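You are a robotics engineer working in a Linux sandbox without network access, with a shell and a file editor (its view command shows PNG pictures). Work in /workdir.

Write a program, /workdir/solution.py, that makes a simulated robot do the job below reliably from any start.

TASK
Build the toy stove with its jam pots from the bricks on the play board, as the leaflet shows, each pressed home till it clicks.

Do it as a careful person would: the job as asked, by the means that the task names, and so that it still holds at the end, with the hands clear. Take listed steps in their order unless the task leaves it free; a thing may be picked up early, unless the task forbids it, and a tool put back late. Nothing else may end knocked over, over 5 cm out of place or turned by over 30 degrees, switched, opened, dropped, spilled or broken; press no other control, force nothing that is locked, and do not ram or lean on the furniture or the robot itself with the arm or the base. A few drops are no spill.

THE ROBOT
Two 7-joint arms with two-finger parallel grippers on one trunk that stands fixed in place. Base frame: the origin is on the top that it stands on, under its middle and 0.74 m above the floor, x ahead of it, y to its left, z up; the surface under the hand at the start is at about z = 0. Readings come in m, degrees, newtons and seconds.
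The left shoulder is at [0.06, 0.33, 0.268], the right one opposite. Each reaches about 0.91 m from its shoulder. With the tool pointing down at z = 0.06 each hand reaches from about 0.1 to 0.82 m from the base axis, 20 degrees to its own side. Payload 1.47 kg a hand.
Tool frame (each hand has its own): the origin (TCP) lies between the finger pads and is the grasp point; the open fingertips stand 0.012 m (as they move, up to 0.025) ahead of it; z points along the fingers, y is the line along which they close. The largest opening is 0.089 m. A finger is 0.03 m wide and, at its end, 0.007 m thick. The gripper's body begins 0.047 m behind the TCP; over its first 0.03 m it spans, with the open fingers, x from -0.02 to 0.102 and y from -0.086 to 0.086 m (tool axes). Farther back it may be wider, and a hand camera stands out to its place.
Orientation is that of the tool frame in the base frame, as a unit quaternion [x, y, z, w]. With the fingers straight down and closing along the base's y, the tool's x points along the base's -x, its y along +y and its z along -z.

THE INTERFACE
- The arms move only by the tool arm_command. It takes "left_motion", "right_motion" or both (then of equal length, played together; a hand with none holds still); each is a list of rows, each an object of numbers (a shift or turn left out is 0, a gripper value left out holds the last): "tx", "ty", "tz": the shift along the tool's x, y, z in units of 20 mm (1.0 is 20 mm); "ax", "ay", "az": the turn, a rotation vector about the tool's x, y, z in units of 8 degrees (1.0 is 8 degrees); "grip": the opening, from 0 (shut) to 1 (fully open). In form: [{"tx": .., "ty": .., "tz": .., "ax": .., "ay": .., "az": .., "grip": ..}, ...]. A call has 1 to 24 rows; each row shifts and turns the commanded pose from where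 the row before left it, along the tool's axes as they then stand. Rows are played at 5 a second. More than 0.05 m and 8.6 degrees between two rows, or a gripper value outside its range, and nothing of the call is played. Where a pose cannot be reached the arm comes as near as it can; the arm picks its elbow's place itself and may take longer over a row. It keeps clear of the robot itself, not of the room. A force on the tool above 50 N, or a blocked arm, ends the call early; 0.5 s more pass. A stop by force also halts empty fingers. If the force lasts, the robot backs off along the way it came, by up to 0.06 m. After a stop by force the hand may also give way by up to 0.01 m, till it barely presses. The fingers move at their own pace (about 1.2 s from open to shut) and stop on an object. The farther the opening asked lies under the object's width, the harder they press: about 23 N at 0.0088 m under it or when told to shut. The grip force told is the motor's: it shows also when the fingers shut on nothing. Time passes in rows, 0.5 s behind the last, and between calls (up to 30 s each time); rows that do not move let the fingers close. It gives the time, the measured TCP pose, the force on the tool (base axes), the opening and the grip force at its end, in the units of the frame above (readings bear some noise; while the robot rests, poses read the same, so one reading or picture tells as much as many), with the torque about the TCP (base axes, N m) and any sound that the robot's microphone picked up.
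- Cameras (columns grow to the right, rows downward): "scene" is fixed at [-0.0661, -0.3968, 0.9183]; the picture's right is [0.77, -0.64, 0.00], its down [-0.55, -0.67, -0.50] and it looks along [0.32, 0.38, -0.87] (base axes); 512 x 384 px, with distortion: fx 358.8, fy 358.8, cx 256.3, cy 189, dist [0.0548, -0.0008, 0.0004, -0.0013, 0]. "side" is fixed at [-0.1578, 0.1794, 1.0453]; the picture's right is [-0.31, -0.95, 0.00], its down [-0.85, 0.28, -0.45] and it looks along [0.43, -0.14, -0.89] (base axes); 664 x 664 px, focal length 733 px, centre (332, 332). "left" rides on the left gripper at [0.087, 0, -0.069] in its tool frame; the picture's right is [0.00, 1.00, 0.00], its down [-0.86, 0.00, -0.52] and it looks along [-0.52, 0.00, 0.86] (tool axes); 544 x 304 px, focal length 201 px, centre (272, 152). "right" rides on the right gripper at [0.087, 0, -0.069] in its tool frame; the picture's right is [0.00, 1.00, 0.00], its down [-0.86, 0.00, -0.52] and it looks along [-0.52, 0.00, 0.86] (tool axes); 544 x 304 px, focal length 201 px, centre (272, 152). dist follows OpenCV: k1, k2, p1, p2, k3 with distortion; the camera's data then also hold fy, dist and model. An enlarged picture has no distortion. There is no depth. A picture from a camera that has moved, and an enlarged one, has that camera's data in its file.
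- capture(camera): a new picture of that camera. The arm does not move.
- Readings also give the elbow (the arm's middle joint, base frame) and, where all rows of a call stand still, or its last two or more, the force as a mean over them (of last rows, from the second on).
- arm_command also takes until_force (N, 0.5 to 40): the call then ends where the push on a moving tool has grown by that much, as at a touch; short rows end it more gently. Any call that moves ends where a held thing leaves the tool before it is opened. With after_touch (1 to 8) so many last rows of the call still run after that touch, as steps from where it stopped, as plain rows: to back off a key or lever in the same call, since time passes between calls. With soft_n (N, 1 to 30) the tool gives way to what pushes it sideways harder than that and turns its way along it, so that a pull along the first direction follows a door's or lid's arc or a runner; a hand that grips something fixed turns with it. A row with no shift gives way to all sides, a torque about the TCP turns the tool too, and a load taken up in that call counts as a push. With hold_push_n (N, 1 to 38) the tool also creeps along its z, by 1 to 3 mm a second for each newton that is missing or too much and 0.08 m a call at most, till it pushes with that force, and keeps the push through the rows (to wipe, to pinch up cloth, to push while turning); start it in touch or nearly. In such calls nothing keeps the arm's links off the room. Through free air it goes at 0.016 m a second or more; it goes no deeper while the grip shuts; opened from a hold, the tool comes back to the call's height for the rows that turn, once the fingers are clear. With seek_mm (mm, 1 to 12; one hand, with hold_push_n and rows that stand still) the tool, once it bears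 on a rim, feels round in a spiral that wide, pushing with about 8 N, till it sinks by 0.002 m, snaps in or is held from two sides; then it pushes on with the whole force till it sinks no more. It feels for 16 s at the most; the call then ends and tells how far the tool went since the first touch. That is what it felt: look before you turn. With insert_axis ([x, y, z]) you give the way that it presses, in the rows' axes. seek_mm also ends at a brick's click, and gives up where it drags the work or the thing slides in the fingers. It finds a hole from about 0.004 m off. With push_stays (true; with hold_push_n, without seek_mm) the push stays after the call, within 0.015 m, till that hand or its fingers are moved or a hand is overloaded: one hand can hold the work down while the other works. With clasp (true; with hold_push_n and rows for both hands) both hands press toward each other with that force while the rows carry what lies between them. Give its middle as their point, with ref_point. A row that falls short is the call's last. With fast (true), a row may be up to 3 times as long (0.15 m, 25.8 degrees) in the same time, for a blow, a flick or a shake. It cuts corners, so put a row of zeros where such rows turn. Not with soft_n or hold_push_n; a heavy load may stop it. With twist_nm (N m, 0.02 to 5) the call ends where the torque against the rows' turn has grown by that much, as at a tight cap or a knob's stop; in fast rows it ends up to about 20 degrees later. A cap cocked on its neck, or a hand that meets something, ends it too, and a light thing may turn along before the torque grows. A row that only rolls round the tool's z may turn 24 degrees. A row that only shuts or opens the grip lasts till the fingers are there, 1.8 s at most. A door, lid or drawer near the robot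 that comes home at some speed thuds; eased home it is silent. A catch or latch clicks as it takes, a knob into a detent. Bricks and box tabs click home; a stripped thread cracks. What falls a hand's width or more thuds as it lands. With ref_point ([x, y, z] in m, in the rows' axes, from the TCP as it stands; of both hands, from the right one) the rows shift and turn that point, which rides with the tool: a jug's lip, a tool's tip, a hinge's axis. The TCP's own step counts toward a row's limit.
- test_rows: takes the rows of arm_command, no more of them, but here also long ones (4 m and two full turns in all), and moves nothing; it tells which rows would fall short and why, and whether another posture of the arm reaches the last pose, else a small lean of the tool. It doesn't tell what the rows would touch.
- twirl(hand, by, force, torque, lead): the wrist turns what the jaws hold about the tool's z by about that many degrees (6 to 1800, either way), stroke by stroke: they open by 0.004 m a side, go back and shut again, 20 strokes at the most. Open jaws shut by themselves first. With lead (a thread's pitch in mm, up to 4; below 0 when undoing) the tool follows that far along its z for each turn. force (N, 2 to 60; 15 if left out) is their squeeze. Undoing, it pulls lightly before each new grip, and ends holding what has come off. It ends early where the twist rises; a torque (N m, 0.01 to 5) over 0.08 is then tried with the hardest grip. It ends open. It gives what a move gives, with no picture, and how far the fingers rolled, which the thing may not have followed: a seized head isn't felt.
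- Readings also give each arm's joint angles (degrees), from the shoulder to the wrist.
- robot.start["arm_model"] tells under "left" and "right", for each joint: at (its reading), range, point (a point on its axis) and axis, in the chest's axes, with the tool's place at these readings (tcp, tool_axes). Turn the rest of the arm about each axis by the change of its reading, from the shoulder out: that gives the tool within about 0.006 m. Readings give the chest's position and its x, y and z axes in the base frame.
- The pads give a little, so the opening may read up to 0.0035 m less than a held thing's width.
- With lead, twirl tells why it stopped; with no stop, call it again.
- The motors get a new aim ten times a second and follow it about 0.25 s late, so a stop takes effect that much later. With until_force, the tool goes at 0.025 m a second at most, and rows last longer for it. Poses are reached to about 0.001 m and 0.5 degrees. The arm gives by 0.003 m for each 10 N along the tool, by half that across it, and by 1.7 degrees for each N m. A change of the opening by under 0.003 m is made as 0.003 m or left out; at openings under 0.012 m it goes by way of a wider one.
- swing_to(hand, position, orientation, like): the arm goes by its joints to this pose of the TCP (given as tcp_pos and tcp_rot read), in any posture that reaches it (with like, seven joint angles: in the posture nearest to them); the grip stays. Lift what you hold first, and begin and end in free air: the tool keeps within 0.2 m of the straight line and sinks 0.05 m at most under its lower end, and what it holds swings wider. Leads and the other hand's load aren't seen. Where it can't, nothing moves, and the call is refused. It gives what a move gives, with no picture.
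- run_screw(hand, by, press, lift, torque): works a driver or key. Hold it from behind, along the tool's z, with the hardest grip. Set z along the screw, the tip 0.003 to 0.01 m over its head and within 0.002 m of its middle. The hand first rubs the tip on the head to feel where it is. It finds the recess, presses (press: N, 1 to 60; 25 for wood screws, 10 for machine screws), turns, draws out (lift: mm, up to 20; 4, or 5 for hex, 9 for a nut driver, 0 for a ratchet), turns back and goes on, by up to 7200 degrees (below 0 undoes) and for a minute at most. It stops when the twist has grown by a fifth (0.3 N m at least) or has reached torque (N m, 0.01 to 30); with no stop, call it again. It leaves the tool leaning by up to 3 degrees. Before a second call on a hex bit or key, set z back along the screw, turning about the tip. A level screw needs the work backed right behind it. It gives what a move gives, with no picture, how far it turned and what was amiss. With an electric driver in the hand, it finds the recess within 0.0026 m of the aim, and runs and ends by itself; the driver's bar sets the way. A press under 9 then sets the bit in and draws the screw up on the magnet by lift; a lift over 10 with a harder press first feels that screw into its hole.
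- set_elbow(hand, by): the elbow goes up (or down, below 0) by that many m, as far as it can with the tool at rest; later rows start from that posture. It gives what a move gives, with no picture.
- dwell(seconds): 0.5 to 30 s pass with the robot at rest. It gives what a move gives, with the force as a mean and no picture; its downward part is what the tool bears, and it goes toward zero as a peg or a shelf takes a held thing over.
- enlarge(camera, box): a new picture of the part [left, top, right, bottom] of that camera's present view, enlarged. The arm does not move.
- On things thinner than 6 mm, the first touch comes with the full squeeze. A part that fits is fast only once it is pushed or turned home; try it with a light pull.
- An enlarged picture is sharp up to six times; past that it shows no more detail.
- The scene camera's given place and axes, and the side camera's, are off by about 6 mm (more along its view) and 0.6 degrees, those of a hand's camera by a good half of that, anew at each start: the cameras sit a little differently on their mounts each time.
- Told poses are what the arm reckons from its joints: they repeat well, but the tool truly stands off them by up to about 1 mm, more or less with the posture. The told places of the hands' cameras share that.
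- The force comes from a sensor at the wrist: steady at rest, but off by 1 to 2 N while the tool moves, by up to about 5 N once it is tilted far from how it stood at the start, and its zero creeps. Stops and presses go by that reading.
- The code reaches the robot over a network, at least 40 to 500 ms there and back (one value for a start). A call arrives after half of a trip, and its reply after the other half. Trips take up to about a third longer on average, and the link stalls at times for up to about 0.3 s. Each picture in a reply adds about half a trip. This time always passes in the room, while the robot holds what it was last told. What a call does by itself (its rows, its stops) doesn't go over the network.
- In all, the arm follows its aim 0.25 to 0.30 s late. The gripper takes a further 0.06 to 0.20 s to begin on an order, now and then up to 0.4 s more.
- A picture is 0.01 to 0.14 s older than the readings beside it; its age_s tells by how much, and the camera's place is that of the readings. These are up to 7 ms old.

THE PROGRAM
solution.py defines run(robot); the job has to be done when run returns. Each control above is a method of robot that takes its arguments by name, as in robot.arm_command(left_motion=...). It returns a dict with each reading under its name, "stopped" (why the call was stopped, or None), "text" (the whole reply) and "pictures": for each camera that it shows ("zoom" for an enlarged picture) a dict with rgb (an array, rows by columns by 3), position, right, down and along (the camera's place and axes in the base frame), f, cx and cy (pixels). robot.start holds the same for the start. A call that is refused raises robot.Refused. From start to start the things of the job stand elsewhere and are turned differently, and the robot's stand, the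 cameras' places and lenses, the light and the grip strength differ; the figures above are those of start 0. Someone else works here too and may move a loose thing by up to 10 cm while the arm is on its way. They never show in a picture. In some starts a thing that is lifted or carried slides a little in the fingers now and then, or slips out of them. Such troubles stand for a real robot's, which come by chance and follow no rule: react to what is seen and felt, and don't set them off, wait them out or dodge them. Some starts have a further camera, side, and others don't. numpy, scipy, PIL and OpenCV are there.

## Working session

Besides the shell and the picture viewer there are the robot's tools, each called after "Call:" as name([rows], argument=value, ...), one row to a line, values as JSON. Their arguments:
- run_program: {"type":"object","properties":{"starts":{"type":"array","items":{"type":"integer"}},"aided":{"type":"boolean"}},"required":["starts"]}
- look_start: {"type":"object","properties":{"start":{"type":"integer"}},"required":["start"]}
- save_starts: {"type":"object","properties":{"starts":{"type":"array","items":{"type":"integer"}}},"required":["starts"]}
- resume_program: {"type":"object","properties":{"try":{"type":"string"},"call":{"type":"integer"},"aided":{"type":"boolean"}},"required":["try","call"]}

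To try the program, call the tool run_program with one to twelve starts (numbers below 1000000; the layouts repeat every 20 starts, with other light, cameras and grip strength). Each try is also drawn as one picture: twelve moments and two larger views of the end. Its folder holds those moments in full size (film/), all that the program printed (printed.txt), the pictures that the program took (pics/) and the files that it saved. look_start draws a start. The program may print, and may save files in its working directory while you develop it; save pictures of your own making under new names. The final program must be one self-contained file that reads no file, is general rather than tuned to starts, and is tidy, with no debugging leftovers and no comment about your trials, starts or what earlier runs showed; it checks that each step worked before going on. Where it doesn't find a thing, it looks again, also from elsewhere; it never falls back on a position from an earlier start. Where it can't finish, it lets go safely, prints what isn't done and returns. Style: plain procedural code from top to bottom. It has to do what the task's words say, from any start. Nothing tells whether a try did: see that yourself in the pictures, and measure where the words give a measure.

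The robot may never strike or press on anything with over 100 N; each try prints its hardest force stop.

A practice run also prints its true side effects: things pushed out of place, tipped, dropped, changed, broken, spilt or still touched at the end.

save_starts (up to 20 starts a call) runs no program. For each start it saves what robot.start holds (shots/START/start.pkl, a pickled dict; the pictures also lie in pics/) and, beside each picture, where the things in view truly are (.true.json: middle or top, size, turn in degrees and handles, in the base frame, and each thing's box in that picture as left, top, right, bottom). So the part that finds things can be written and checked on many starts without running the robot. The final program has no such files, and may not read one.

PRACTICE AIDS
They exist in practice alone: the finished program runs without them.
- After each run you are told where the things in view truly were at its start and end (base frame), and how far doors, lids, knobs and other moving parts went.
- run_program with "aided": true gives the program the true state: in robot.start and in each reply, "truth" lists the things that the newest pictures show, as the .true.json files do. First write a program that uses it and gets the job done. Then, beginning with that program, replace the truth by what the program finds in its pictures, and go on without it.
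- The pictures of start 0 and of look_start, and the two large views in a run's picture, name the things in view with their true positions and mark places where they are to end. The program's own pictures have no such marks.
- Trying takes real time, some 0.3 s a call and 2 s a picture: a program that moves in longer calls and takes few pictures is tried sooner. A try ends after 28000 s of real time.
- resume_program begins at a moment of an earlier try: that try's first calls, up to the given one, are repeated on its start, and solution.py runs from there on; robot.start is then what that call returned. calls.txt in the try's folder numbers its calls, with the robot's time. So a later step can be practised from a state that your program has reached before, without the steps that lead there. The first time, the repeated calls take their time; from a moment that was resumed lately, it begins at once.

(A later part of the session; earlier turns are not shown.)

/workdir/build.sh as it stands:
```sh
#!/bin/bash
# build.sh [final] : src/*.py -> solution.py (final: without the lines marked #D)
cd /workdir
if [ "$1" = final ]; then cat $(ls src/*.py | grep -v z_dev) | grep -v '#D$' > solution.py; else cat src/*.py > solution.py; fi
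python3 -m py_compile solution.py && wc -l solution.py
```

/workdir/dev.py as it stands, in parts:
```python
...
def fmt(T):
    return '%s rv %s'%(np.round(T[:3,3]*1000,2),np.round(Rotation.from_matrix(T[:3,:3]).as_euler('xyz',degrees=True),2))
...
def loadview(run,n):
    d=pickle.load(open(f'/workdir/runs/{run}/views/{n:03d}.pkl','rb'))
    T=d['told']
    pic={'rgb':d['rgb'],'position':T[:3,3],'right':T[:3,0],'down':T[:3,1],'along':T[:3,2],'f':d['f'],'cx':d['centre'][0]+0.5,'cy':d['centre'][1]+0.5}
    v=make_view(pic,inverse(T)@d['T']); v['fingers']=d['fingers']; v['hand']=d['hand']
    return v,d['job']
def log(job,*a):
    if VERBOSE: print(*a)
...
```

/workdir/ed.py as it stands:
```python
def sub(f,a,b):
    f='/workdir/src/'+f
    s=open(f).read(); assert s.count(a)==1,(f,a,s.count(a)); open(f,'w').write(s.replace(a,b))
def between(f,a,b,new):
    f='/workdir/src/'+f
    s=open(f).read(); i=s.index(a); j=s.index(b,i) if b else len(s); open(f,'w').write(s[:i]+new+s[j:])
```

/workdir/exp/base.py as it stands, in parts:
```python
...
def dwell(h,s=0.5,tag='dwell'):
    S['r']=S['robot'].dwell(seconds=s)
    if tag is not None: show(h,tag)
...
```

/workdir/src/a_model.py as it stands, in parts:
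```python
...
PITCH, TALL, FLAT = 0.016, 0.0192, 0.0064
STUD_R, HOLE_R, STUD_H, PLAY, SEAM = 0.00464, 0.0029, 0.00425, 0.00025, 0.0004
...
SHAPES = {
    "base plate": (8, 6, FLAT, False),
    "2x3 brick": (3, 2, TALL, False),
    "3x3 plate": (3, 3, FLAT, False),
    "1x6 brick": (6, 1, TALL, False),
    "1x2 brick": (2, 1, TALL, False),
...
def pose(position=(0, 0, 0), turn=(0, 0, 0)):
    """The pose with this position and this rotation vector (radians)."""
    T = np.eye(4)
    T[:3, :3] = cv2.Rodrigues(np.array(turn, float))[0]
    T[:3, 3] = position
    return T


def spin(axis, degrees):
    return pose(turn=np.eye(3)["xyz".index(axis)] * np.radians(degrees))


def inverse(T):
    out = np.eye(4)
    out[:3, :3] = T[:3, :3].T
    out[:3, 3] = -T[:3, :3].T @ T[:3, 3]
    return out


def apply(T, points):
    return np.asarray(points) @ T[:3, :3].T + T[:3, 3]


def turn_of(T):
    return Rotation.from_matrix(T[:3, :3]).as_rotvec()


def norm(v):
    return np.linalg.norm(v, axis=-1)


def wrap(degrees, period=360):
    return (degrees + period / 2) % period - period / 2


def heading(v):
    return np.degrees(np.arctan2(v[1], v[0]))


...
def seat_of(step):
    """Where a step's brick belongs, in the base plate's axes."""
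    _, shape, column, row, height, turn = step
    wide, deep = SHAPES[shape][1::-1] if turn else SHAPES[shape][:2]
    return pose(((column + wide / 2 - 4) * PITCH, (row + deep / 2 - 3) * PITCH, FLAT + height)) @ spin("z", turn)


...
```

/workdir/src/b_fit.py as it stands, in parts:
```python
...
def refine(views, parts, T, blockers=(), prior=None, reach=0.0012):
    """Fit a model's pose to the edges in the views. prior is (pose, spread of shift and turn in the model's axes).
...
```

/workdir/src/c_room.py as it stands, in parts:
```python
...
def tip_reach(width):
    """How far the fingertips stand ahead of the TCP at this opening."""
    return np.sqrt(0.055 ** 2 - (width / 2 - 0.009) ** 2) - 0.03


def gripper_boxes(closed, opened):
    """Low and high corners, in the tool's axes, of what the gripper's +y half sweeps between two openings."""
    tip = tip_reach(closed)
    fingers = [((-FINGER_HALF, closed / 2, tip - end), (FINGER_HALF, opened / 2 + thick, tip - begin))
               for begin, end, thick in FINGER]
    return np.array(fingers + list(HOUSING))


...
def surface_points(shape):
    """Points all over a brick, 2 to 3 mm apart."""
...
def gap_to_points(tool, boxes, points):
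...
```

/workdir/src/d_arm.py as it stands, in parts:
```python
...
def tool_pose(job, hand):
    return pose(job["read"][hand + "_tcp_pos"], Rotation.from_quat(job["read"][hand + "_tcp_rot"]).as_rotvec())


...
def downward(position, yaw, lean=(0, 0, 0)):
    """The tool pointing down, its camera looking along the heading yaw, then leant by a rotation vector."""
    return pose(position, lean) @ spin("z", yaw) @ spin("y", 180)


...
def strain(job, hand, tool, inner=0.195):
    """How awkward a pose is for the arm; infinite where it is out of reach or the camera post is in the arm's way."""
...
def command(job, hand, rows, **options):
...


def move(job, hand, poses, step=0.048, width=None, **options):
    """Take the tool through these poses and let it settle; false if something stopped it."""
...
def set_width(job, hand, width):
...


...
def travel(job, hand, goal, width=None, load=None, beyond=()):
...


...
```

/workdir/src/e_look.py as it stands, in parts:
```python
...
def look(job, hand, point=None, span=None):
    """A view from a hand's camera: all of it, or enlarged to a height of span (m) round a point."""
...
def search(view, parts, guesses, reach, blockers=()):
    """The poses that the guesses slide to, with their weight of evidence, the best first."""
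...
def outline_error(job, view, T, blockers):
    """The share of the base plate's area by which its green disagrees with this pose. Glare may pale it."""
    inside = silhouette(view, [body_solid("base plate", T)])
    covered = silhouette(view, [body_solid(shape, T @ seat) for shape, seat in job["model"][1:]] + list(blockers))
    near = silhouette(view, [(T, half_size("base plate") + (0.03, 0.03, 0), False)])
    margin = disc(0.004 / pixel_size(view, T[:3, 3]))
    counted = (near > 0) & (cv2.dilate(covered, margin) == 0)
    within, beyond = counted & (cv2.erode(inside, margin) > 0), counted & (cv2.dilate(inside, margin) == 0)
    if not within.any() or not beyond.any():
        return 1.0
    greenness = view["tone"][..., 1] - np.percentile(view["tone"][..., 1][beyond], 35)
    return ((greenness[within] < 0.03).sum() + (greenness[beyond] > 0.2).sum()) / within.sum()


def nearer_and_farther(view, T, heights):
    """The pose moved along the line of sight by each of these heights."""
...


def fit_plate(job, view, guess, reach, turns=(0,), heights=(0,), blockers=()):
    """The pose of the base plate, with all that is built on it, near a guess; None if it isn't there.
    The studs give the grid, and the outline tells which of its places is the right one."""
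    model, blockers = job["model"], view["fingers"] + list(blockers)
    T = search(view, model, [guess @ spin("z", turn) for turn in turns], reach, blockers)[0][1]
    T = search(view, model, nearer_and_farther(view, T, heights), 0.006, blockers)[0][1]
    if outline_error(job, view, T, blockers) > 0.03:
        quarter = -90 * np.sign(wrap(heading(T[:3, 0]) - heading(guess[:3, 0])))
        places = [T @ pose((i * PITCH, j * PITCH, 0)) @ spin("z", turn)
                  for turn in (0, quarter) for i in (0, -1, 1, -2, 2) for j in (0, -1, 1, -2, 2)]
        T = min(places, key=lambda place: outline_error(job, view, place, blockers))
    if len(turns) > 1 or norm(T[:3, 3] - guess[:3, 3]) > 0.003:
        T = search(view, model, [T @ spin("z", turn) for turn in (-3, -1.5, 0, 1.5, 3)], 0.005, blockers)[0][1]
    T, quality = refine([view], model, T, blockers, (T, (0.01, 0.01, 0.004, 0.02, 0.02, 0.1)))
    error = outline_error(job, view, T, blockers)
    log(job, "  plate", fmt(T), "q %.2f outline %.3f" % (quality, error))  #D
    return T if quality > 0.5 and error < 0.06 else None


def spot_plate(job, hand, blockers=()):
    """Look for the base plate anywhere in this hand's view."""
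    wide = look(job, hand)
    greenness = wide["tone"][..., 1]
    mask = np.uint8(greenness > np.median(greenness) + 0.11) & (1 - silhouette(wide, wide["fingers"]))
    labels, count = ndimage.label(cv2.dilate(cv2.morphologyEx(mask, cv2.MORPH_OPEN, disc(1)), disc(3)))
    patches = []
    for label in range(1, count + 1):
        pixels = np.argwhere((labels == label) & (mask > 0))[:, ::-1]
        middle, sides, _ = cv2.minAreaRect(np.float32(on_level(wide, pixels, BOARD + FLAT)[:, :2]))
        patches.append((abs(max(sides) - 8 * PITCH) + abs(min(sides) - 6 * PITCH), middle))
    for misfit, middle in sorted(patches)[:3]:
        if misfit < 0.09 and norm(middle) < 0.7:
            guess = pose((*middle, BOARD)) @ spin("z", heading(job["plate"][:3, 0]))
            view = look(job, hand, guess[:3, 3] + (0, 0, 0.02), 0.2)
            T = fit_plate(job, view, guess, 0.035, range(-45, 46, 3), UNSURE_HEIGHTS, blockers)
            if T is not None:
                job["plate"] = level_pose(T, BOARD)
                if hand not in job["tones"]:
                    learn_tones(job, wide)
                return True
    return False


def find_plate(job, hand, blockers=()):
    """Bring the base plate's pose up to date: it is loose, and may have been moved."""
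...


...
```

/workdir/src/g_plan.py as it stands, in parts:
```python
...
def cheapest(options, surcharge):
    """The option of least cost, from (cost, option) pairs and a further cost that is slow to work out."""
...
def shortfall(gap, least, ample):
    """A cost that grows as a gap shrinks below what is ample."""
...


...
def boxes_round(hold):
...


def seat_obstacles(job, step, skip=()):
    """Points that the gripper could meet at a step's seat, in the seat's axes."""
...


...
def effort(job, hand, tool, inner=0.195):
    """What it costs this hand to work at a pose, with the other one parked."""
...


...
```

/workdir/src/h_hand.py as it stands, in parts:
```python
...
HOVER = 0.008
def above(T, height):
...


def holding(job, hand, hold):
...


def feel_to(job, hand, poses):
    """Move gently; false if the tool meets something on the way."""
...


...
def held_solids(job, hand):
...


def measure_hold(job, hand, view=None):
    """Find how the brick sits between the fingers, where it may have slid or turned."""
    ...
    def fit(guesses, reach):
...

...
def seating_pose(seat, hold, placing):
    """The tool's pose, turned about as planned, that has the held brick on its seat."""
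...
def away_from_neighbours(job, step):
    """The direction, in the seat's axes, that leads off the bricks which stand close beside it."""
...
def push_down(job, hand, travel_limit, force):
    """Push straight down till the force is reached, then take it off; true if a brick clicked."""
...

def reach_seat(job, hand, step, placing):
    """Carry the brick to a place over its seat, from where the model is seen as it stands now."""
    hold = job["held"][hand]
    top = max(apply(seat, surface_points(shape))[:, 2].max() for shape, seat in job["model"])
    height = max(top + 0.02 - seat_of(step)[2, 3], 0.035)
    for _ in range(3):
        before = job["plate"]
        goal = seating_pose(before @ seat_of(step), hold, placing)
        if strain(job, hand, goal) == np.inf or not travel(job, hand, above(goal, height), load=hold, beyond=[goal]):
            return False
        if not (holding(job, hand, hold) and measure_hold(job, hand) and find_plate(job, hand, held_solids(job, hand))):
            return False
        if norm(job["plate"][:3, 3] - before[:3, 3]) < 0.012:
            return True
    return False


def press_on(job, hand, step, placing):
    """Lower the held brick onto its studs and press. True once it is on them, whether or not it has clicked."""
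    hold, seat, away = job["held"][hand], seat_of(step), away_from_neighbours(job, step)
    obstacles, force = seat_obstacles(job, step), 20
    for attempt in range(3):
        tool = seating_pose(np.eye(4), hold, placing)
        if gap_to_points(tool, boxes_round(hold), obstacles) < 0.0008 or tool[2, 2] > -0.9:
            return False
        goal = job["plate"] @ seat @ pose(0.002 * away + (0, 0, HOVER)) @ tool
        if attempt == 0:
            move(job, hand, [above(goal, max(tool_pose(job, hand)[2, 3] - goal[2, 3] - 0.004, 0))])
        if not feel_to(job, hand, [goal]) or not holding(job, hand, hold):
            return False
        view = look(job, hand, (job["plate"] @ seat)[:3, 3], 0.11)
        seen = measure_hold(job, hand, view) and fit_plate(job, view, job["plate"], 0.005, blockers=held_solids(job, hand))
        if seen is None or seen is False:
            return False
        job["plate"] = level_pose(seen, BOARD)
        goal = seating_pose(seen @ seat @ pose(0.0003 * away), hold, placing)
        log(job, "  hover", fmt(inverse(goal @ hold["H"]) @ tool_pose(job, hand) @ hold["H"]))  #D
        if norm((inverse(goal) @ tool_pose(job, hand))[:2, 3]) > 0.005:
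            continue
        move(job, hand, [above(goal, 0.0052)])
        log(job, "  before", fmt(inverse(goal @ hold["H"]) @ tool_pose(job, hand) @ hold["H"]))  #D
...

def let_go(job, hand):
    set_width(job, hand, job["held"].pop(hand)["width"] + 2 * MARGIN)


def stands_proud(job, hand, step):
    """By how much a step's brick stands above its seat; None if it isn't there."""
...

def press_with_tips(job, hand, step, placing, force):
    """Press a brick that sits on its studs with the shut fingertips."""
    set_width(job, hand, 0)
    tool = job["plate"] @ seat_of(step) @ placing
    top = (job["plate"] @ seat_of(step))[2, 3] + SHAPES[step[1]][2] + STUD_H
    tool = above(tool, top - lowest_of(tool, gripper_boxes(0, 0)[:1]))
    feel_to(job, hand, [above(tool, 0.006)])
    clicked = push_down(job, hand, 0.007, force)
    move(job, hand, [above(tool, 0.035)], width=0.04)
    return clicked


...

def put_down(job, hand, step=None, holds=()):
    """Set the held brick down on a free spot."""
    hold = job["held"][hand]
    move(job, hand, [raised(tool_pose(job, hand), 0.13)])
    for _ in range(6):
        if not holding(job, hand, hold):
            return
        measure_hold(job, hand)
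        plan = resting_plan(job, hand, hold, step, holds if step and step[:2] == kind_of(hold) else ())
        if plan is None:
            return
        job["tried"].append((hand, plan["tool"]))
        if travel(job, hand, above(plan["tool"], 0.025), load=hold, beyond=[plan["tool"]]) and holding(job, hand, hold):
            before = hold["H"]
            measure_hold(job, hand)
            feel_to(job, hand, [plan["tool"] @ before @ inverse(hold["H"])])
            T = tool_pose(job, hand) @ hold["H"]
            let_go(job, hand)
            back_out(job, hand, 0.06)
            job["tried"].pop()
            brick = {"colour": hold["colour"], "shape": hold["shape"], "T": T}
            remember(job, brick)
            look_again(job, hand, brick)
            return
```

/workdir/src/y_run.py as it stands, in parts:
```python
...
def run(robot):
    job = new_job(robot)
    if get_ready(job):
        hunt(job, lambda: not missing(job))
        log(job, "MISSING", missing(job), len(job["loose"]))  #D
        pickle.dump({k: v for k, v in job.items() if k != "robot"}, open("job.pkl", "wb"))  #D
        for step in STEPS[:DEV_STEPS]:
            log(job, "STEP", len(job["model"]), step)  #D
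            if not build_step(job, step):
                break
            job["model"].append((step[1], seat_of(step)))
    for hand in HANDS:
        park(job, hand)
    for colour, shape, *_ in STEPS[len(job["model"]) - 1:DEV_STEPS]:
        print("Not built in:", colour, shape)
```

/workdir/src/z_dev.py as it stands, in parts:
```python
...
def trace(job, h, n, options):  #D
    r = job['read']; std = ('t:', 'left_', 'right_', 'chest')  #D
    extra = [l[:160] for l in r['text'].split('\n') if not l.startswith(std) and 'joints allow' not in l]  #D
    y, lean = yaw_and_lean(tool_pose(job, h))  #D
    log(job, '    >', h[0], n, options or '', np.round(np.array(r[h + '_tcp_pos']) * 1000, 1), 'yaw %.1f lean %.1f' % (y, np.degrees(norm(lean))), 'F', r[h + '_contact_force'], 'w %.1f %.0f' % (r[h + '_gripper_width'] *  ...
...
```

View /workdir/v/a.png

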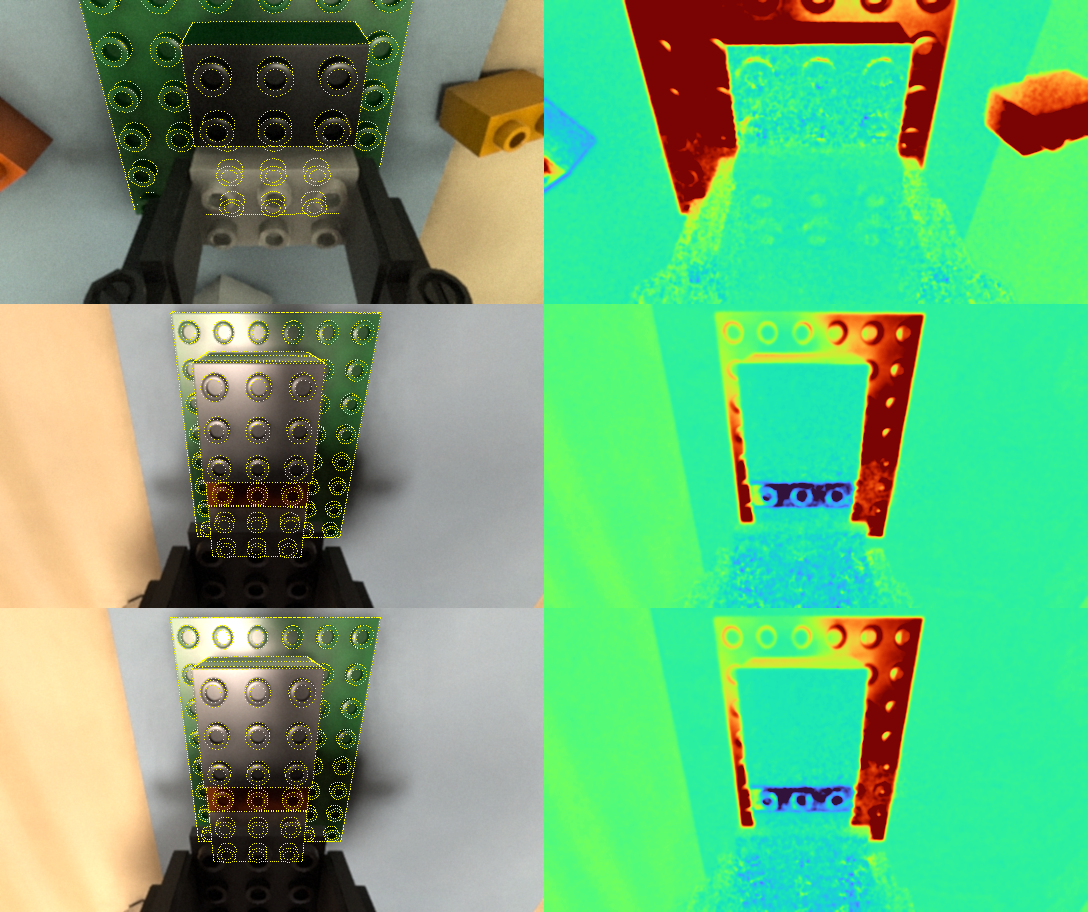

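```bash
cd /workdir && python3 - <<'E'
from ed import *
sub('e_look.py','''    greenness = view["tone"][..., 1] - np.percentile(view["tone"][..., 1][beyond], 35)
    return ((greenness[within] < 0.03).sum() + (greenness[beyond] > 0.2).sum()) / within.sum()
''','''    warmth, greenness, _ = (view["tone"] - np.percentile(view["tone"][beyond], 35, axis=0)).transpose(2, 0, 1)
    return ((greenness < 0.03)[within].sum() + ((greenness > 0.2) & (warmth < 0.7))[beyond].sum()) / within.sum()
''')
between('e_look.py','def fit_plate','def spot_plate','''def fit_plate(job, view, guess, reach, turns=(0,), heights=(0,), blockers=()):
    """The pose of the base plate, with all that is built on it, near a guess; None if it isn't there.
    The studs give the grid, and the outline helps to tell which of its places is the right one."""
    model, blockers = job["model"], view["fingers"] + list(blockers)
    T = search(view, model, [guess @ spin("z", turn) for turn in turns], reach, blockers)[0][1]
    T = search(view, model, nearer_and_farther(view, T, heights), 0.006, blockers)[0][1]
    places, fits = [T], []
    if outline_error(job, view, T, blockers) > 0.03:
        quarter = -90 * np.sign(wrap(heading(T[:3, 0]) - heading(guess[:3, 0])))
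        others = [T @ pose((i * PITCH, j * PITCH, 0)) @ spin("z", turn) for turn in (0, quarter)
                  for i in (0, -1, 1, -2, 2) for j in (0, -1, 1, -2, 2)][1:]
        places += sorted(others, key=lambda place: outline_error(job, view, place, blockers))[:2]
    for T in places:
        if len(turns) > 1 or norm(T[:3, 3] - guess[:3, 3]) > 0.003:
            T = search(view, model, [T @ spin("z", turn) for turn in (-3, -1.5, 0, 1.5, 3)], 0.005, blockers)[0][1]
        T, quality = refine([view], model, T, blockers, (T, (0.01, 0.01, 0.004, 0.02, 0.02, 0.1)))
        fits.append((quality - outline_error(job, view, T, blockers), T))
        log(job, "  plate", fmt(T), "q %.2f outline %.3f" % (quality, quality - fits[-1][0]))  #D
    merit, T = max(fits, key=lambda fit: fit[0])
    return T if merit > 0.48 and outline_error(job, view, T, blockers) < 0.15 else None


''')
between('h_hand.py','def reach_seat','def let_go','''def reach_seat(job, hand, step, placing):
    """Carry the brick to a place over its seat, from where the model is seen as it stands now."""
    hold = job["held"][hand]
    top = max(apply(seat, surface_points(shape))[:, 2].max() for shape, seat in job["model"])
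    height = max(top + 0.02 - seat_of(step)[2, 3], 0.035)
    for _ in range(3):
        before = job["plate"]
        goal = seating_pose(before @ seat_of(step), hold, placing)
        if strain(job, hand, goal) == np.inf or not travel(job, hand, above(goal, height), load=hold, beyond=[goal]):
            return False
        if not (holding(job, hand, hold) and measure_hold(job, hand) and find_plate(job, hand, held_solids(job, hand))):
            return False
        if norm(job["plate"][:3, 3] - before[:3, 3]) < 0.012:
            tool = seating_pose(np.eye(4), hold, placing)
            return gap_to_points(tool, boxes_round(hold), seat_obstacles(job, step)) > 0.0008 and tool[2, 2] < -0.9
    return False


def press_on(job, hand, step, placing, trusting):
    """Lower the held brick to just over its studs, aim by one view of both, and press. True once it is on them,
    whether or not it has clicked. If trusting, the last sight of the model will do where this view shows too little."""
    hold, seat, away = job["held"][hand], seat_of(step), away_from_neighbours(job, step)
    goal = seating_pose(job["plate"] @ seat @ pose(0.002 * away + (0, 0, HOVER)), hold, placing)
    move(job, hand, [above(goal, max(tool_pose(job, hand)[2, 3] - goal[2, 3] - 0.004, 0))])
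    if not feel_to(job, hand, [goal]) or not holding(job, hand, hold):
        return False
    view = look(job, hand, (job["plate"] @ seat)[:3, 3], 0.11)
    measure_hold(job, hand, view)
    seen = fit_plate(job, view, job["plate"], 0.005, blockers=held_solids(job, hand))
    if seen is None and not trusting:
        return False
    goal = seating_pose((job["plate"] if seen is None else seen) @ seat @ pose(0.0003 * away), hold, placing)
    log(job, "  hover", fmt(inverse(goal @ hold["H"]) @ tool_pose(job, hand) @ hold["H"]))  #D
    if norm((goal - tool_pose(job, hand))[:2, 3]) > 0.005 or tool_pose(job, hand)[2, 3] - goal[2, 3] < 0.003:
        return False
    move(job, hand, [above(goal, 0.0052)])
    log(job, "  before", fmt(inverse(goal @ hold["H"]) @ tool_pose(job, hand) @ hold["H"]))  #D
    job["clicked"] = push_down(job, hand, 0.007, 20)
    log(job, "  after", job["clicked"], fmt(inverse(goal @ hold["H"]) @ tool_pose(job, hand) @ hold["H"]))  #D
    return job["clicked"] or tool_pose(job, hand)[2, 3] - goal[2, 3] < 0.0033


''')
between('h_hand.py','def press_with_tips','def put_down','''def pressing_pose(job, hand, step):
    """Where the shut fingertips bear on the middle of a step's brick, as nearly as its neighbours let them."""
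    seat, obstacles, options = job["plate"] @ seat_of(step), seat_obstacles(job, step), []
    for yaw, offset in product(range(0, 360, 15), (0, -0.004, 0.004, -0.008, 0.008)):
        tool = downward((0, 0, SHAPES[step[1]][2] + STUD_H + tip_reach(0)), yaw) @ pose((offset, 0, 0))
        turn = norm(turn_of(inverse(tool_pose(job, hand)) @ seat @ tool))
        options.append((effort(job, hand, seat @ tool) + turn + 200 * abs(offset), {"tool": tool}))
    best = cheapest(options, lambda option: shortfall(
        gap_to_points(above(option["tool"], -0.001), gripper_boxes(0, 0), obstacles), 0.001, 0.004))
    return best and seat @ best["tool"]


def press_with_tips(job, hand, step, force):
    """Press a brick that sits on its studs with the shut fingertips; true if it clicks."""
    tool = pressing_pose(job, hand, step)
    if tool is None or not travel(job, hand, above(tool, 0.03), 0.04):
        return False
    set_width(job, hand, 0)
    clicked = feel_to(job, hand, [above(tool, 0.006)]) and push_down(job, hand, 0.007, force)
    move(job, hand, [above(tool, 0.04)])
    set_width(job, hand, 0.05)
    return clicked


def fit_on(job, hand, step, placing):
    """Build the held brick in, and see that it is home."""
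    for attempt in range(4):
        if not reach_seat(job, hand, step, placing):
            return False
        if press_on(job, hand, step, placing, attempt > 0):
            break
    else:
        return False
    let_go(job, hand)
    job["last seen"] = job["plate"][:3, 3]
    move(job, hand, [above(tool_pose(job, hand), 0.05)])
    clicked = job["clicked"]
    for force in (32, 38, None):
        proud = stands_proud(job, hand, step)
        if proud is None or (proud < 0.0012 and (clicked or force is None)):
            return proud is not None
        if force:
            clicked |= press_with_tips(job, hand, step, force)
    return False


''')
sub('y_run.py','''            log(job, "STEP", len(job["model"]), step)  #D
''','''            log(job, "STEP", len(job["model"]), step)  #D
            pickle.dump({k: v for k, v in job.items() if k != "robot"}, open("job%02d.pkl" % len(job["model"]), "wb"))  #D
''')
E
cat > t7.py <<'E'
from dev import *
for a in sys.argv[1:]:
    run,n=a.split(':'); v,j=loadview(run,int(n)); print(a)
    t=time.time(); T=fit_plate(j,v,j['plate'],0.012); print('  ->',None if T is None else fmt(T),'%.1fs'%(time.time()-t))
E
python3 t7.py 013_start1:44 013_start8:82 013_start8:84 013_start8:86 013_start8:88; grep -c . runs/013_start8/log.txt; grep 'after\|proud\|STEP' runs/013_start8/log.txt | head -30
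```

```text
013_start1:44
  plate [278.55  59.03   6.03] rv [ -0.16   0.16 -87.64] q 0.60 outline 0.269
  plate [277.89  75.02   6.07] rv [ -0.15   0.15 -87.64] q 0.42 outline 0.200
  plate [277.89  75.02   6.07] rv [ -0.15   0.15 -87.64] q 0.42 outline 0.200
  -> None 1.5s
013_start8:82
  plate [279.77   8.41   5.93] rv [  0.    -0.17 -89.52] q 0.59 outline 0.066
  plate [279.77   8.41   5.93] rv [  0.    -0.17 -89.52] q 0.59 outline 0.066
  plate [279.57  24.68   6.19] rv [ -0.02  -0.04 -89.6 ] q 0.53 outline 0.067
  -> [279.77   8.41   5.93] rv [  0.    -0.17 -89.52] 1.4s
013_start8:84
  plate [279.53  24.14   6.03] rv [ -0.03  -0.22 -89.55] q 0.34 outline 0.500
  plate [279.66   8.42   6.1 ] rv [ -0.01   0.07 -89.57] q 0.53 outline 0.038
  plate [279.66   8.42   6.1 ] rv [ -0.01   0.07 -89.57] q 0.53 outline 0.038
  -> [279.66   8.42   6.1 ] rv [ -0.01   0.07 -89.57] 1.9s
013_start8:86
  plate [279.69   8.44   5.8 ] rv [ -0.    -0.18 -89.54] q 0.60 outline 0.066
  plate [279.69   8.44   5.8 ] rv [ -0.    -0.18 -89.54] q 0.60 outline 0.066
  plate [279.52  24.62   5.94] rv [ -0.03  -0.03 -89.66] q 0.51 outline 0.072
  -> [279.69   8.44   5.8 ] rv [ -0.    -0.18 -89.54] 1.4s
013_start8:88
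  plate [279.73   8.44   5.81] rv [  0.03  -0.05 -89.53] q 0.57 outline 0.072
  plate [279.73   8.44   5.81] rv [  0.03  -0.05 -89.53] q 0.57 outline 0.072
  plate [279.4   40.59   6.13] rv [ -0.03   0.05 -89.62] q 0.43 outline 0.342
  -> [279.73   8.44   5.81] rv [  0.03  -0.05 -89.53] 1.3s
836
 111.4 STEP 1 ('black', '2x3 brick', 3, 1, 0, 90)
 134.8   after False [ 0.8 -0.9  3.9] [ 0.1 -0.2  0.1]
 141.0   after False [ 0.7 -1.2  3.8] [ 0.3 -0.   0.2]
 147.7   after True [-0.4 -0.1 -0.3] [ 0.   0.2 -0.4]
 150.0   proud [ 0.   0.  -0.1] [-0.1  0.2  0. ] q 0.62
 150.0 STEP 2 ('white', '2x3 brick', 1, 1, 0, 90)
 200.5   after True [-0.1 -0.6 -0.3] [-0.1  0.2 -0.1]
 202.9   proud [ 0. -0.  0.] [ 0.3 -0.2  0. ] q 0.86
 202.9 STEP 3 ('white', '2x3 brick', 5, 1, 0, 90)
 226.7   after True [-0.4 -0.5  0.4] [ 0.1  0.2 -0.2]
 229.5   proud [ 0.  -0.   0.3] [0.4 0.1 0. ] q 0.83
 229.5 STEP 4 ('orange', '2x3 brick', 3, 1, 0.0192, 90)
 249.8   after False [ 0.8 -0.2  0.3] [ 0.1 -0.1 -0. ]
 252.2   proud [ 0.  -0.   0.2] [0.6 0.2 0.2] q 0.77
 261.2   proud [ 0.  -0.   0.1] [0.3 0.2 0.2] q 0.76
 261.2 STEP 5 ('white', '2x3 brick', 1, 1, 0.0192, 90)
 307.2   after False [0.6 0.9 3.6] [ 0.2 -0.1  0.3]
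 313.3   after False [0.4 0.3 3.4] [ 0.1  0.2 -0.1]
 320.1   after True [-0.5  0.  -0.2] [0.2 0.  0. ]
 322.9   proud [ 0.   0.  -0.2] [0.1 0.2 0. ] q 0.80
 322.9 STEP 6 ('white', '2x3 brick', 5, 1, 0.0192, 90)
 354.4   after True [0.6 0.4 0.2] [ 0.   0.2 -0.2]
 357.3   proud [ 0. -0. -0.] [ 0.3  0.1 -0. ] q 0.76
 357.3 STEP 7 ('grey', '3x3 plate', 1, 1, 0.0384, 0)
 383.2   after False [-0.2  0.1  2.5] [ 0.1 -0.1 -0.2]
 385.7   proud [-0.   0.   2.6] [-0.2 -0.2 -0.1] q 0.69
 394.9   proud [-0.   0.  -0.3] [-0.2 -0.4 -0. ] q 0.72
 394.9 STEP 8 ('grey', '3x3 plate', 4, 1, 0.0384, 0)
```

```bash
cd /workdir && python3 - <<'E'
from ed import *
sub('e_look.py','for turn in (0, quarter)\n','for turn in sorted({0, quarter}, key=abs)\n')
sub('e_look.py','''        fits.append((quality - outline_error(job, view, T, blockers), T))
''','''        unmoved = norm(T[:3, 3] - guess[:3, 3]) < 0.004
        fits.append((quality - outline_error(job, view, T, blockers) + 0.05 * unmoved, T))
''')
sub('e_look.py','(quality, quality - fits[-1][0])','(quality, quality - fits[-1][0] + 0.05 * unmoved)')
E
awk '($1>=126 && $1<=148) || ($1>=299 && $1<=321)' runs/013_start8/log.txt | grep -v picture | cut -c1-150
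```

```text
 127.2     > l 9  [271.2   8.7  78.1] yaw 91.5 lean 0.3 F [0.4, 0.3, 0.0] w 47.5 28 [ 55  -1   1 146   0  35 -31]
 127.2   hold [ 1.   0.7 -0.6] [-0.1 -0.2 -0.1] q 0.66 H [-0.7 -0.4 31.7] [180.    0.1 -89.9]
 127.2   plate [278.8   9.4   6.1] [  0.1  -0.  -88.4] q 0.81 outline 0.000
 128.8     > l 2  [270.4   9.   73.6] yaw 91.9 lean 0.3 F [0.3, 0.4, -0.1] w 47.5 27 [ 55   0   1 146   0  34 -31]
 130.5     > l 2 {'until_force': 6} [270.3   8.6  52.5] yaw 91.5 lean 0.5 F [0.3, 0.3, 0.2] w 47.5 27 [ 55   3   2 147   1  30 -32]
 130.5   hold [0.2 0.2 0.5] [ 0.1 -0.3 -0.1] q 0.57 H [-0.9 -0.6 31.3] [-180.     0.4  -89.8]
 130.5   plate [278.5   9.6   6.2] [  0.    0.  -88.3] q 0.75 outline 0.000
 130.5   hover [ 0.3 -0.   8.7] [-0.4 -0.  -0.4]
 132.2     > l 2  [270.9   8.2  49.5] yaw 91.9 lean 0.2 F [0.0, 0.3, 0.0] w 47.5 28 [ 55   4   2 146   0  30 -31]
 132.2   before [ 0.9 -0.2  5.7] [ 0.1 -0.2  0.1]
 134.8     > l 13 {'until_force': 20} [270.8   7.5  47.7] yaw 91.9 lean 0.2 F [0.2, 0.1, 0.2] w 47.5 27 [ 55   5   2 146   0  30 -31] stopped in row 1
 134.8   after False [ 0.8 -0.9  3.9] [ 0.1 -0.2  0.1]
 135.8     > l 2  [269.7   9.   56. ] yaw 91.9 lean 0.2 F [0.4, 0.5, -0.2] w 47.5 27 [ 55   3   2 146   0  31 -31]
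 136.8     > l 2 {'until_force': 6} [269.8   8.9  51.1] yaw 91.5 lean 0.8 F [0.3, 0.2, -0.1] w 47.5 27 [ 55   4   2 146   1  30 -33]
 136.8   hold [-0.2  0.   0.1] [0.2 0.4 0.2] q 0.56 H [-0.9 -0.4 31.2] [-179.8    0.   -90.1]
 136.8   plate [278.6   9.4   6.2] [  0.    0.  -88.3] q 0.76 outline 0.000
 136.8   hover [-0.8  0.6  7.3] [-0.   0.8 -0.2]
 138.6     > l 2  [270.7   7.6  49.1] yaw 91.9 lean 0.3 F [0.2, 0.3, -0.1] w 47.5 27 [ 55   4   2 147  -1  29 -30]
 138.6   before [ 0.7 -0.7  5.3] [ 0.1 -0.3  0.3]
 141.0     > l 13 {'until_force': 20} [270.9   7.   47.6] yaw 91.8 lean 0.2 F [0.3, 0.5, 0.5] w 47.5 27 [ 55   5   2 146   0  29 -31] stopped in row 9
 141.0   after False [ 0.7 -1.2  3.8] [ 0.3 -0.   0.2]
 142.1     > l 2  [269.7   9.3  55.7] yaw 91.8 lean 0.5 F [0.4, 0.4, 0.0] w 47.5 27 [ 55   2   2 147   0  30 -31]
 143.1     > l 2 {'until_force': 6} [270.8   8.6  51.3] yaw 91.8 lean 0.4 F [0.2, 0.4, -0.1] w 47.5 27 [ 54   4   2 147   0  30 -32]
 143.1   hold [-0.1 -0.1 -0.1] [ 0.2  0.  -0.1] q 0.55 H [-0.8 -0.3 31.3] [-179.6   -0.   -90. ]
 143.1   plate [278.7   9.5   6. ] [  0.    0.  -88.3] q 0.74 outline 0.000
 143.1   hover [ 0.4 -0.   7.6] [0.  0.2 0.1]
 144.9     > l 2  [269.7   8.8  49. ] yaw 91.3 lean 0.4 F [0.5, 0.4, -0.2] w 47.5 27 [ 54   4   2 147   0  29 -32]
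 144.9   before [-0.7  0.2  5.3] [ 0.   0.2 -0.4]
 147.7     > l 13 {'until_force': 20} [270.    8.5  43.4] yaw 91.3 lean 0.4 F [-0.1, 0.7, 0.3] w 47.5 27 [ 54   5   2 147   0  28 -32] heard: click st
 147.7   after True [-0.4 -0.1 -0.3] [ 0.   0.2 -0.4]
 299.2     > r 10  [271.   41.8 106.1] yaw -89.0 lean 0.1 F [0.0, -0.3, -0.5] w 47.5 27 [ 57   3   3 136   0  41 -31]
 299.2   hold [-0.9 -0.4 -0.2] [ 0.4  0.3 -0.4] q 0.76 H [-1.9 -0.7 31.6] [-179.6   -0.3   90.2]
 299.2   plate [278.5   7.7   6. ] [  0.    0.2 -88.8] q 0.75 outline 0.000
 300.9     > r 2  [270.4  43.9 102.1] yaw -89.0 lean 0.6 F [0.2, -0.3, 0.0] w 47.5 27 [ 57   4   4 135  -1  41 -29]
 303.0     > r 2 {'until_force': 6} [270.3  42.7  71.1] yaw -88.5 lean 0.6 F [0.3, -0.4, -0.2] w 47.5 27 [ 57   8   4 137  -2  36 -30]
 303.0   hold [ 0.3  0.3 -0.1] [-0.1 -0.2  0.2] q 0.76 H [-1.6 -0.4 31.7] [-179.8   -0.    90. ]
 303.0   plate [278.5   7.6   6.1] [ -0.1   0.2 -88.9] q 0.73 outline 0.000
 303.0   hover [0.2 1.2 7.6] [-0.5 -0.4  0.3]
 304.4     > r 2  [270.2  41.6  68.5] yaw -88.5 lean 0.3 F [0.3, -0.3, -0.1] w 47.5 28 [ 57   8   4 137  -1  35 -31]
 304.4   before [-0.1  0.5  4.9] [ 0.3 -0.   0.3]
 307.2     > r 13 {'until_force': 20} [270.9  42.1  67.2] yaw -88.5 lean 0.2 F [0.3, -0.1, 0.3] w 47.5 27 [ 56   8   4 137  -1  35 -30] stopped in row
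 307.2   after False [0.6 0.9 3.6] [ 0.2 -0.1  0.3]
 308.2     > r 2  [269.6  40.6  75.7] yaw -89.0 lean 0.4 F [0.1, -0.3, -0.6] w 47.5 28 [ 56   7   4 137  -1  37 -30]
 309.2     > r 2 {'until_force': 6} [270.4  43.3  71.2] yaw -89.0 lean 0.4 F [0.2, -0.4, -0.3] w 47.5 27 [ 56   8   4 137  -1  36 -30]
 309.2   hold [-0.2 -0.5  0.3] [-0.5 -0.3  0.1] q 0.77 H [-2.1 -0.6 31.5] [179.8   0.2  89.9]
 309.2   plate [278.6   7.3   6.2] [ -0.1   0.2 -88.9] q 0.74 outline 0.000
 309.2   hover [-0.2  1.7  7.8] [-0.7 -0.1 -0.1]
 310.7     > r 2  [270.9  41.   68.8] yaw -89.0 lean 0.8 F [0.1, -0.4, -0.3] w 47.5 27 [ 56   8   4 138   0  35 -31]
 310.7   before [ 0.1 -0.1  5.4] [ 0.2  0.2 -0.1]
 313.3     > r 13 {'until_force': 20} [271.2  41.4  66.8] yaw -89.0 lean 0.7 F [0.2, -0.5, -0.7] w 47.5 27 [ 56   8   4 138   0  34 -31] stopped in ro
 313.3   after False [0.4 0.3 3.4] [ 0.1  0.2 -0.1]
 314.3     > r 2  [270.1  40.8  75.7] yaw -88.8 lean 0.6 F [0.3, -0.4, -0.4] w 47.5 28 [ 56   6   4 138   0  36 -31]
 315.3     > r 2 {'until_force': 6} [270.9  43.8  71. ] yaw -88.8 lean 0.4 F [0.2, -0.5, -0.4] w 47.5 27 [ 56   8   4 137   0  36 -30]
 315.3   hold [-0.   0.1 -0.3] [-0.1  0.2 -0.4] q 0.73 H [-1.9 -0.6 31.8] [179.7   0.   90.3]
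 315.3   plate [278.6   7.7   6. ] [ -0.    0.1 -89.2] q 0.72 outline 0.000
 315.3   hover [0.1 2.1 7.6] [-0.2  0.3  0.1]
 316.9     > r 2  [270.3  41.7  68.8] yaw -88.8 lean 0.3 F [0.3, -0.4, -0.1] w 47.5 27 [ 56   8   4 137   0  35 -30]
 316.9   before [-0.5 -0.   5.4] [-0.3  0.2  0.1]
 320.1     > r 13 {'until_force': 20} [270.2  41.5  63.2] yaw -88.9 lean 0.6 F [-0.1, -1.1, 0.3] w 47.5 27 [ 56   8   5 138   0  33 -30] heard: click 
 320.1   after True [-0.5  0.  -0.2] [0.2 0.  0. ]
```

```bash
cd /workdir && grep -l seek exp/* ; grep -n -i 'seek\|hold_push' exp/*.py | head; grep -rh -i 'spiral\|felt\|sank' runs/*/printed.txt runs/*/log.txt 2>/dev/null | cut -c1-300 | head
```

```text
(no output)
```

```bash
cd /workdir && grep -n ' 132.2 s\| 310.7 s\| 380.5 s' runs/013_start8/calls.txt; cp solution.py /tmp/sol_keep.py; cat > solution.py <<'E'
import numpy as np
def run(robot):
    def show(r, name):
        extra=[l[:400] for l in r['text'].split('\n') if not l.startswith(('t:','left_','right_','chest'))]
        print(name, r['t'], r['left_tcp_pos'], r['left_contact_force'], r['left_gripper_width'], r['stopped'], extra)
    show(robot.start,'start')
    show(robot.arm_command(left_motion=[{'tz':-0.15},{'tz':0.15,'tx':0.03,'ty':0.03},{}]),'off')
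    show(robot.arm_command(left_motion=[{},{}],hold_push_n=22,seek_mm=3),'seek')
    show(robot.dwell(seconds=0.5),'dwell')
E
```

```text
88:88 132.2 s arm_command
199:199 310.7 s arm_command
250:250 380.5 s arm_command
```

Call:
resume_program(try="013_start8", call=88)

```text
start 8: the program ran to its end; ended at 141 s after 3 calls; force stops 0; side effects: toy is still touched; picture: runs/014_start8/film.png
truly, at the start (base frame, m): green base plate middle [0.278, 0.009, 0.011], turned -88.0 degrees; black two-by-three brick middle [0.252, 0.157, 0.018], turned -146.0 degrees; white two-by-three brick middle [0.427, -0.11, 0.018], turned -130.0 degrees; white two-by-three brick middle [0.326, 0.468, 0.012], turned 101.0 degrees; orange two-by-three brick middle [0.434, 0.143, 0.018], turned 36.0 degrees; white two-by-three brick middle [0.328, 0.37, 0.015], turned -118.0 degrees; white two-by-three brick middle [0.448, 0.214, 0.018], turned 177.0 degrees; dark grey three-by-three building plate middle [0.438, -0.21, 0.011], turned 51.0 degrees; dark grey three-by-three building plate middle [0.293, -0.204, 0.011], turned -31.0 degrees; white one-by-six brick middle [0.208, -0.114, 0.018], turned -149.0 degrees; purple round brick middle [0.248, -0.394, 0.012], turned 120.0 degrees; blue round brick middle [0.019, 0.231, 0.012], turned 137.0 degrees; red round plate middle [0.337, -0.378, 0.005], turned 94.0 degrees; blue round brick middle [0.123, 0.174, 0.012], turned -149.0 degrees; yellow one-by-two brick middle [0.518, 0.112, 0.008], turned 63.0 degrees; black round plate middle [0.103, -0.208, 0.005], turned 16.0 degrees
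truly, at the end (base frame, m): green base plate middle [0.279, 0.011, 0.011], turned -88.0 degrees; black two-by-three brick middle [0.271, 0.01, 0.024], turned -178.0 degrees; white two-by-three brick middle [0.427, -0.11, 0.018], turned -130.0 degrees; white two-by-three brick middle [0.326, 0.468, 0.012], turned 101.0 degrees; orange two-by-three brick middle [0.434, 0.143, 0.018], turned 36.0 degrees; white two-by-three brick middle [0.328, 0.37, 0.015], turned -118.0 degrees; white two-by-three brick middle [0.448, 0.214, 0.018], turned 177.0 degrees; dark grey three-by-three building plate middle [0.438, -0.21, 0.011], turned 51.0 degrees; dark grey three-by-three building plate middle [0.293, -0.204, 0.011], turned -31.0 degrees; white one-by-six brick middle [0.208, -0.114, 0.018], turned -149.0 degrees; purple round brick middle [0.248, -0.394, 0.012], turned 120.0 degrees; blue round brick middle [0.019, 0.231, 0.012], turned 137.0 degrees; red round plate middle [0.337, -0.378, 0.005], turned 94.0 degrees; blue round brick middle [0.123, 0.174, 0.012], turned -149.0 degrees; yellow one-by-two brick middle [0.518, 0.112, 0.008], turned 63.0 degrees; black round plate middle [0.103, -0.208, 0.005], turned 16.0 degrees
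start 132.2 [0.2707, 0.0083, 0.0493] [0.0, 0.3, 0.0] 0.0475 None ["left joints allow a turn about the tool's z of: [140.0, -210.0]"]
off 133.5 [0.2692, 0.0073, 0.049] [0.4, 0.4, 0.0] 0.0475 None ["left joints allow a turn about the tool's z of: [140.0, -210.0]"]
seek 139.6 [0.2704, 0.0105, 0.0435] [0.0, 0.3, -0.2] 0.0475 stopped in row 2 (left hand): it sank and bears again, or is held from two sides; the commanded pose is now the measured one ["left joints allow a turn about the tool's z of: [140.0, -210.0]", 'the left tool went since the first touch: [-0.0001, 0.004, -0.0042]', 'heard: click', 'stopped in row 2 (left hand): it sank and bears again, or is held from two sides; the commanded pose is now the measured one']
dwell 140.7 [0.2707, 0.0101, 0.0435] [0.3, -0.1, 0.1] 0.0475 None []
```

```bash
cd /workdir && python3 - <<'E'
from ed import *
sub('h_hand.py','''    job["clicked"] = push_down(job, hand, 0.007, 20)
''','''    clicks, down = job["clicks"], -tool_pose(job, hand)[2, :3]
    command(job, hand, [{}, {}], hold_push_n=30, seek_mm=3, insert_axis=[float(v) for v in down])
    job["clicked"] = job["clicks"] > clicks
''')
sub('z_dev.py',"extra = [l[:160] for","extra = [l[:130] for")
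E
./build.sh
```

```text
1781 solution.py
```

Call:
run_program(starts=[8], aided=true)

```text
start 8: the program ran to its end; ended at 962 s after 566 calls; force stops 1, the hardest at 50 N; side effects: none; picture: runs/015_start8/film.png
truly, at the start (base frame, m): green base plate middle [0.278, 0.009, 0.011], turned -88.0 degrees; black two-by-three brick middle [0.252, 0.157, 0.018], turned -146.0 degrees; white two-by-three brick middle [0.427, -0.11, 0.018], turned -130.0 degrees; white two-by-three brick middle [0.326, 0.468, 0.012], turned 101.0 degrees; orange two-by-three brick middle [0.434, 0.143, 0.018], turned 36.0 degrees; white two-by-three brick middle [0.328, 0.37, 0.015], turned -118.0 degrees; white two-by-three brick middle [0.448, 0.214, 0.018], turned 177.0 degrees; dark grey three-by-three building plate middle [0.438, -0.21, 0.011], turned 51.0 degrees; dark grey three-by-three building plate middle [0.293, -0.204, 0.011], turned -31.0 degrees; white one-by-six brick middle [0.208, -0.114, 0.018], turned -149.0 degrees; purple round brick middle [0.248, -0.394, 0.012], turned 120.0 degrees; blue round brick middle [0.019, 0.231, 0.012], turned 137.0 degrees; red round plate middle [0.337, -0.378, 0.005], turned 94.0 degrees; blue round brick middle [0.123, 0.174, 0.012], turned -149.0 degrees; yellow one-by-two brick middle [0.518, 0.112, 0.008], turned 63.0 degrees; black round plate middle [0.103, -0.208, 0.005], turned 16.0 degrees
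truly, at the end (base frame, m): green base plate middle [0.274, 0.018, 0.011], turned -89.0 degrees; black two-by-three brick middle [0.266, 0.018, 0.024], turned -179.0 degrees; white two-by-three brick middle [0.267, -0.014, 0.043], turned 1.0 degrees; white two-by-three brick middle [0.265, 0.05, 0.043], turned 1.0 degrees; orange two-by-three brick middle [0.266, 0.018, 0.043], turned 1.0 degrees; white two-by-three brick middle [0.267, -0.014, 0.024], turned -179.0 degrees; white two-by-three brick middle [0.265, 0.05, 0.024], turned 1.0 degrees; dark grey three-by-three building plate middle [0.266, 0.042, 0.056], turned -179.0 degrees; dark grey three-by-three building plate middle [0.267, -0.006, 0.056], turned 91.0 degrees; white one-by-six brick middle [0.282, 0.018, 0.069], turned -89.0 degrees; purple round brick middle [0.257, 0.05, 0.069], turned 1.0 degrees; blue round brick middle [0.259, -0.014, 0.088], turned -89.0 degrees; red round plate middle [0.257, 0.05, 0.082], turned -179.0 degrees; blue round brick middle [0.259, -0.014, 0.069], turned -89.0 degrees; yellow one-by-two brick middle [0.282, 0.018, 0.088], turned -89.0 degrees; black round plate middle [0.259, -0.014, 0.101], turned -89.0 degrees
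```

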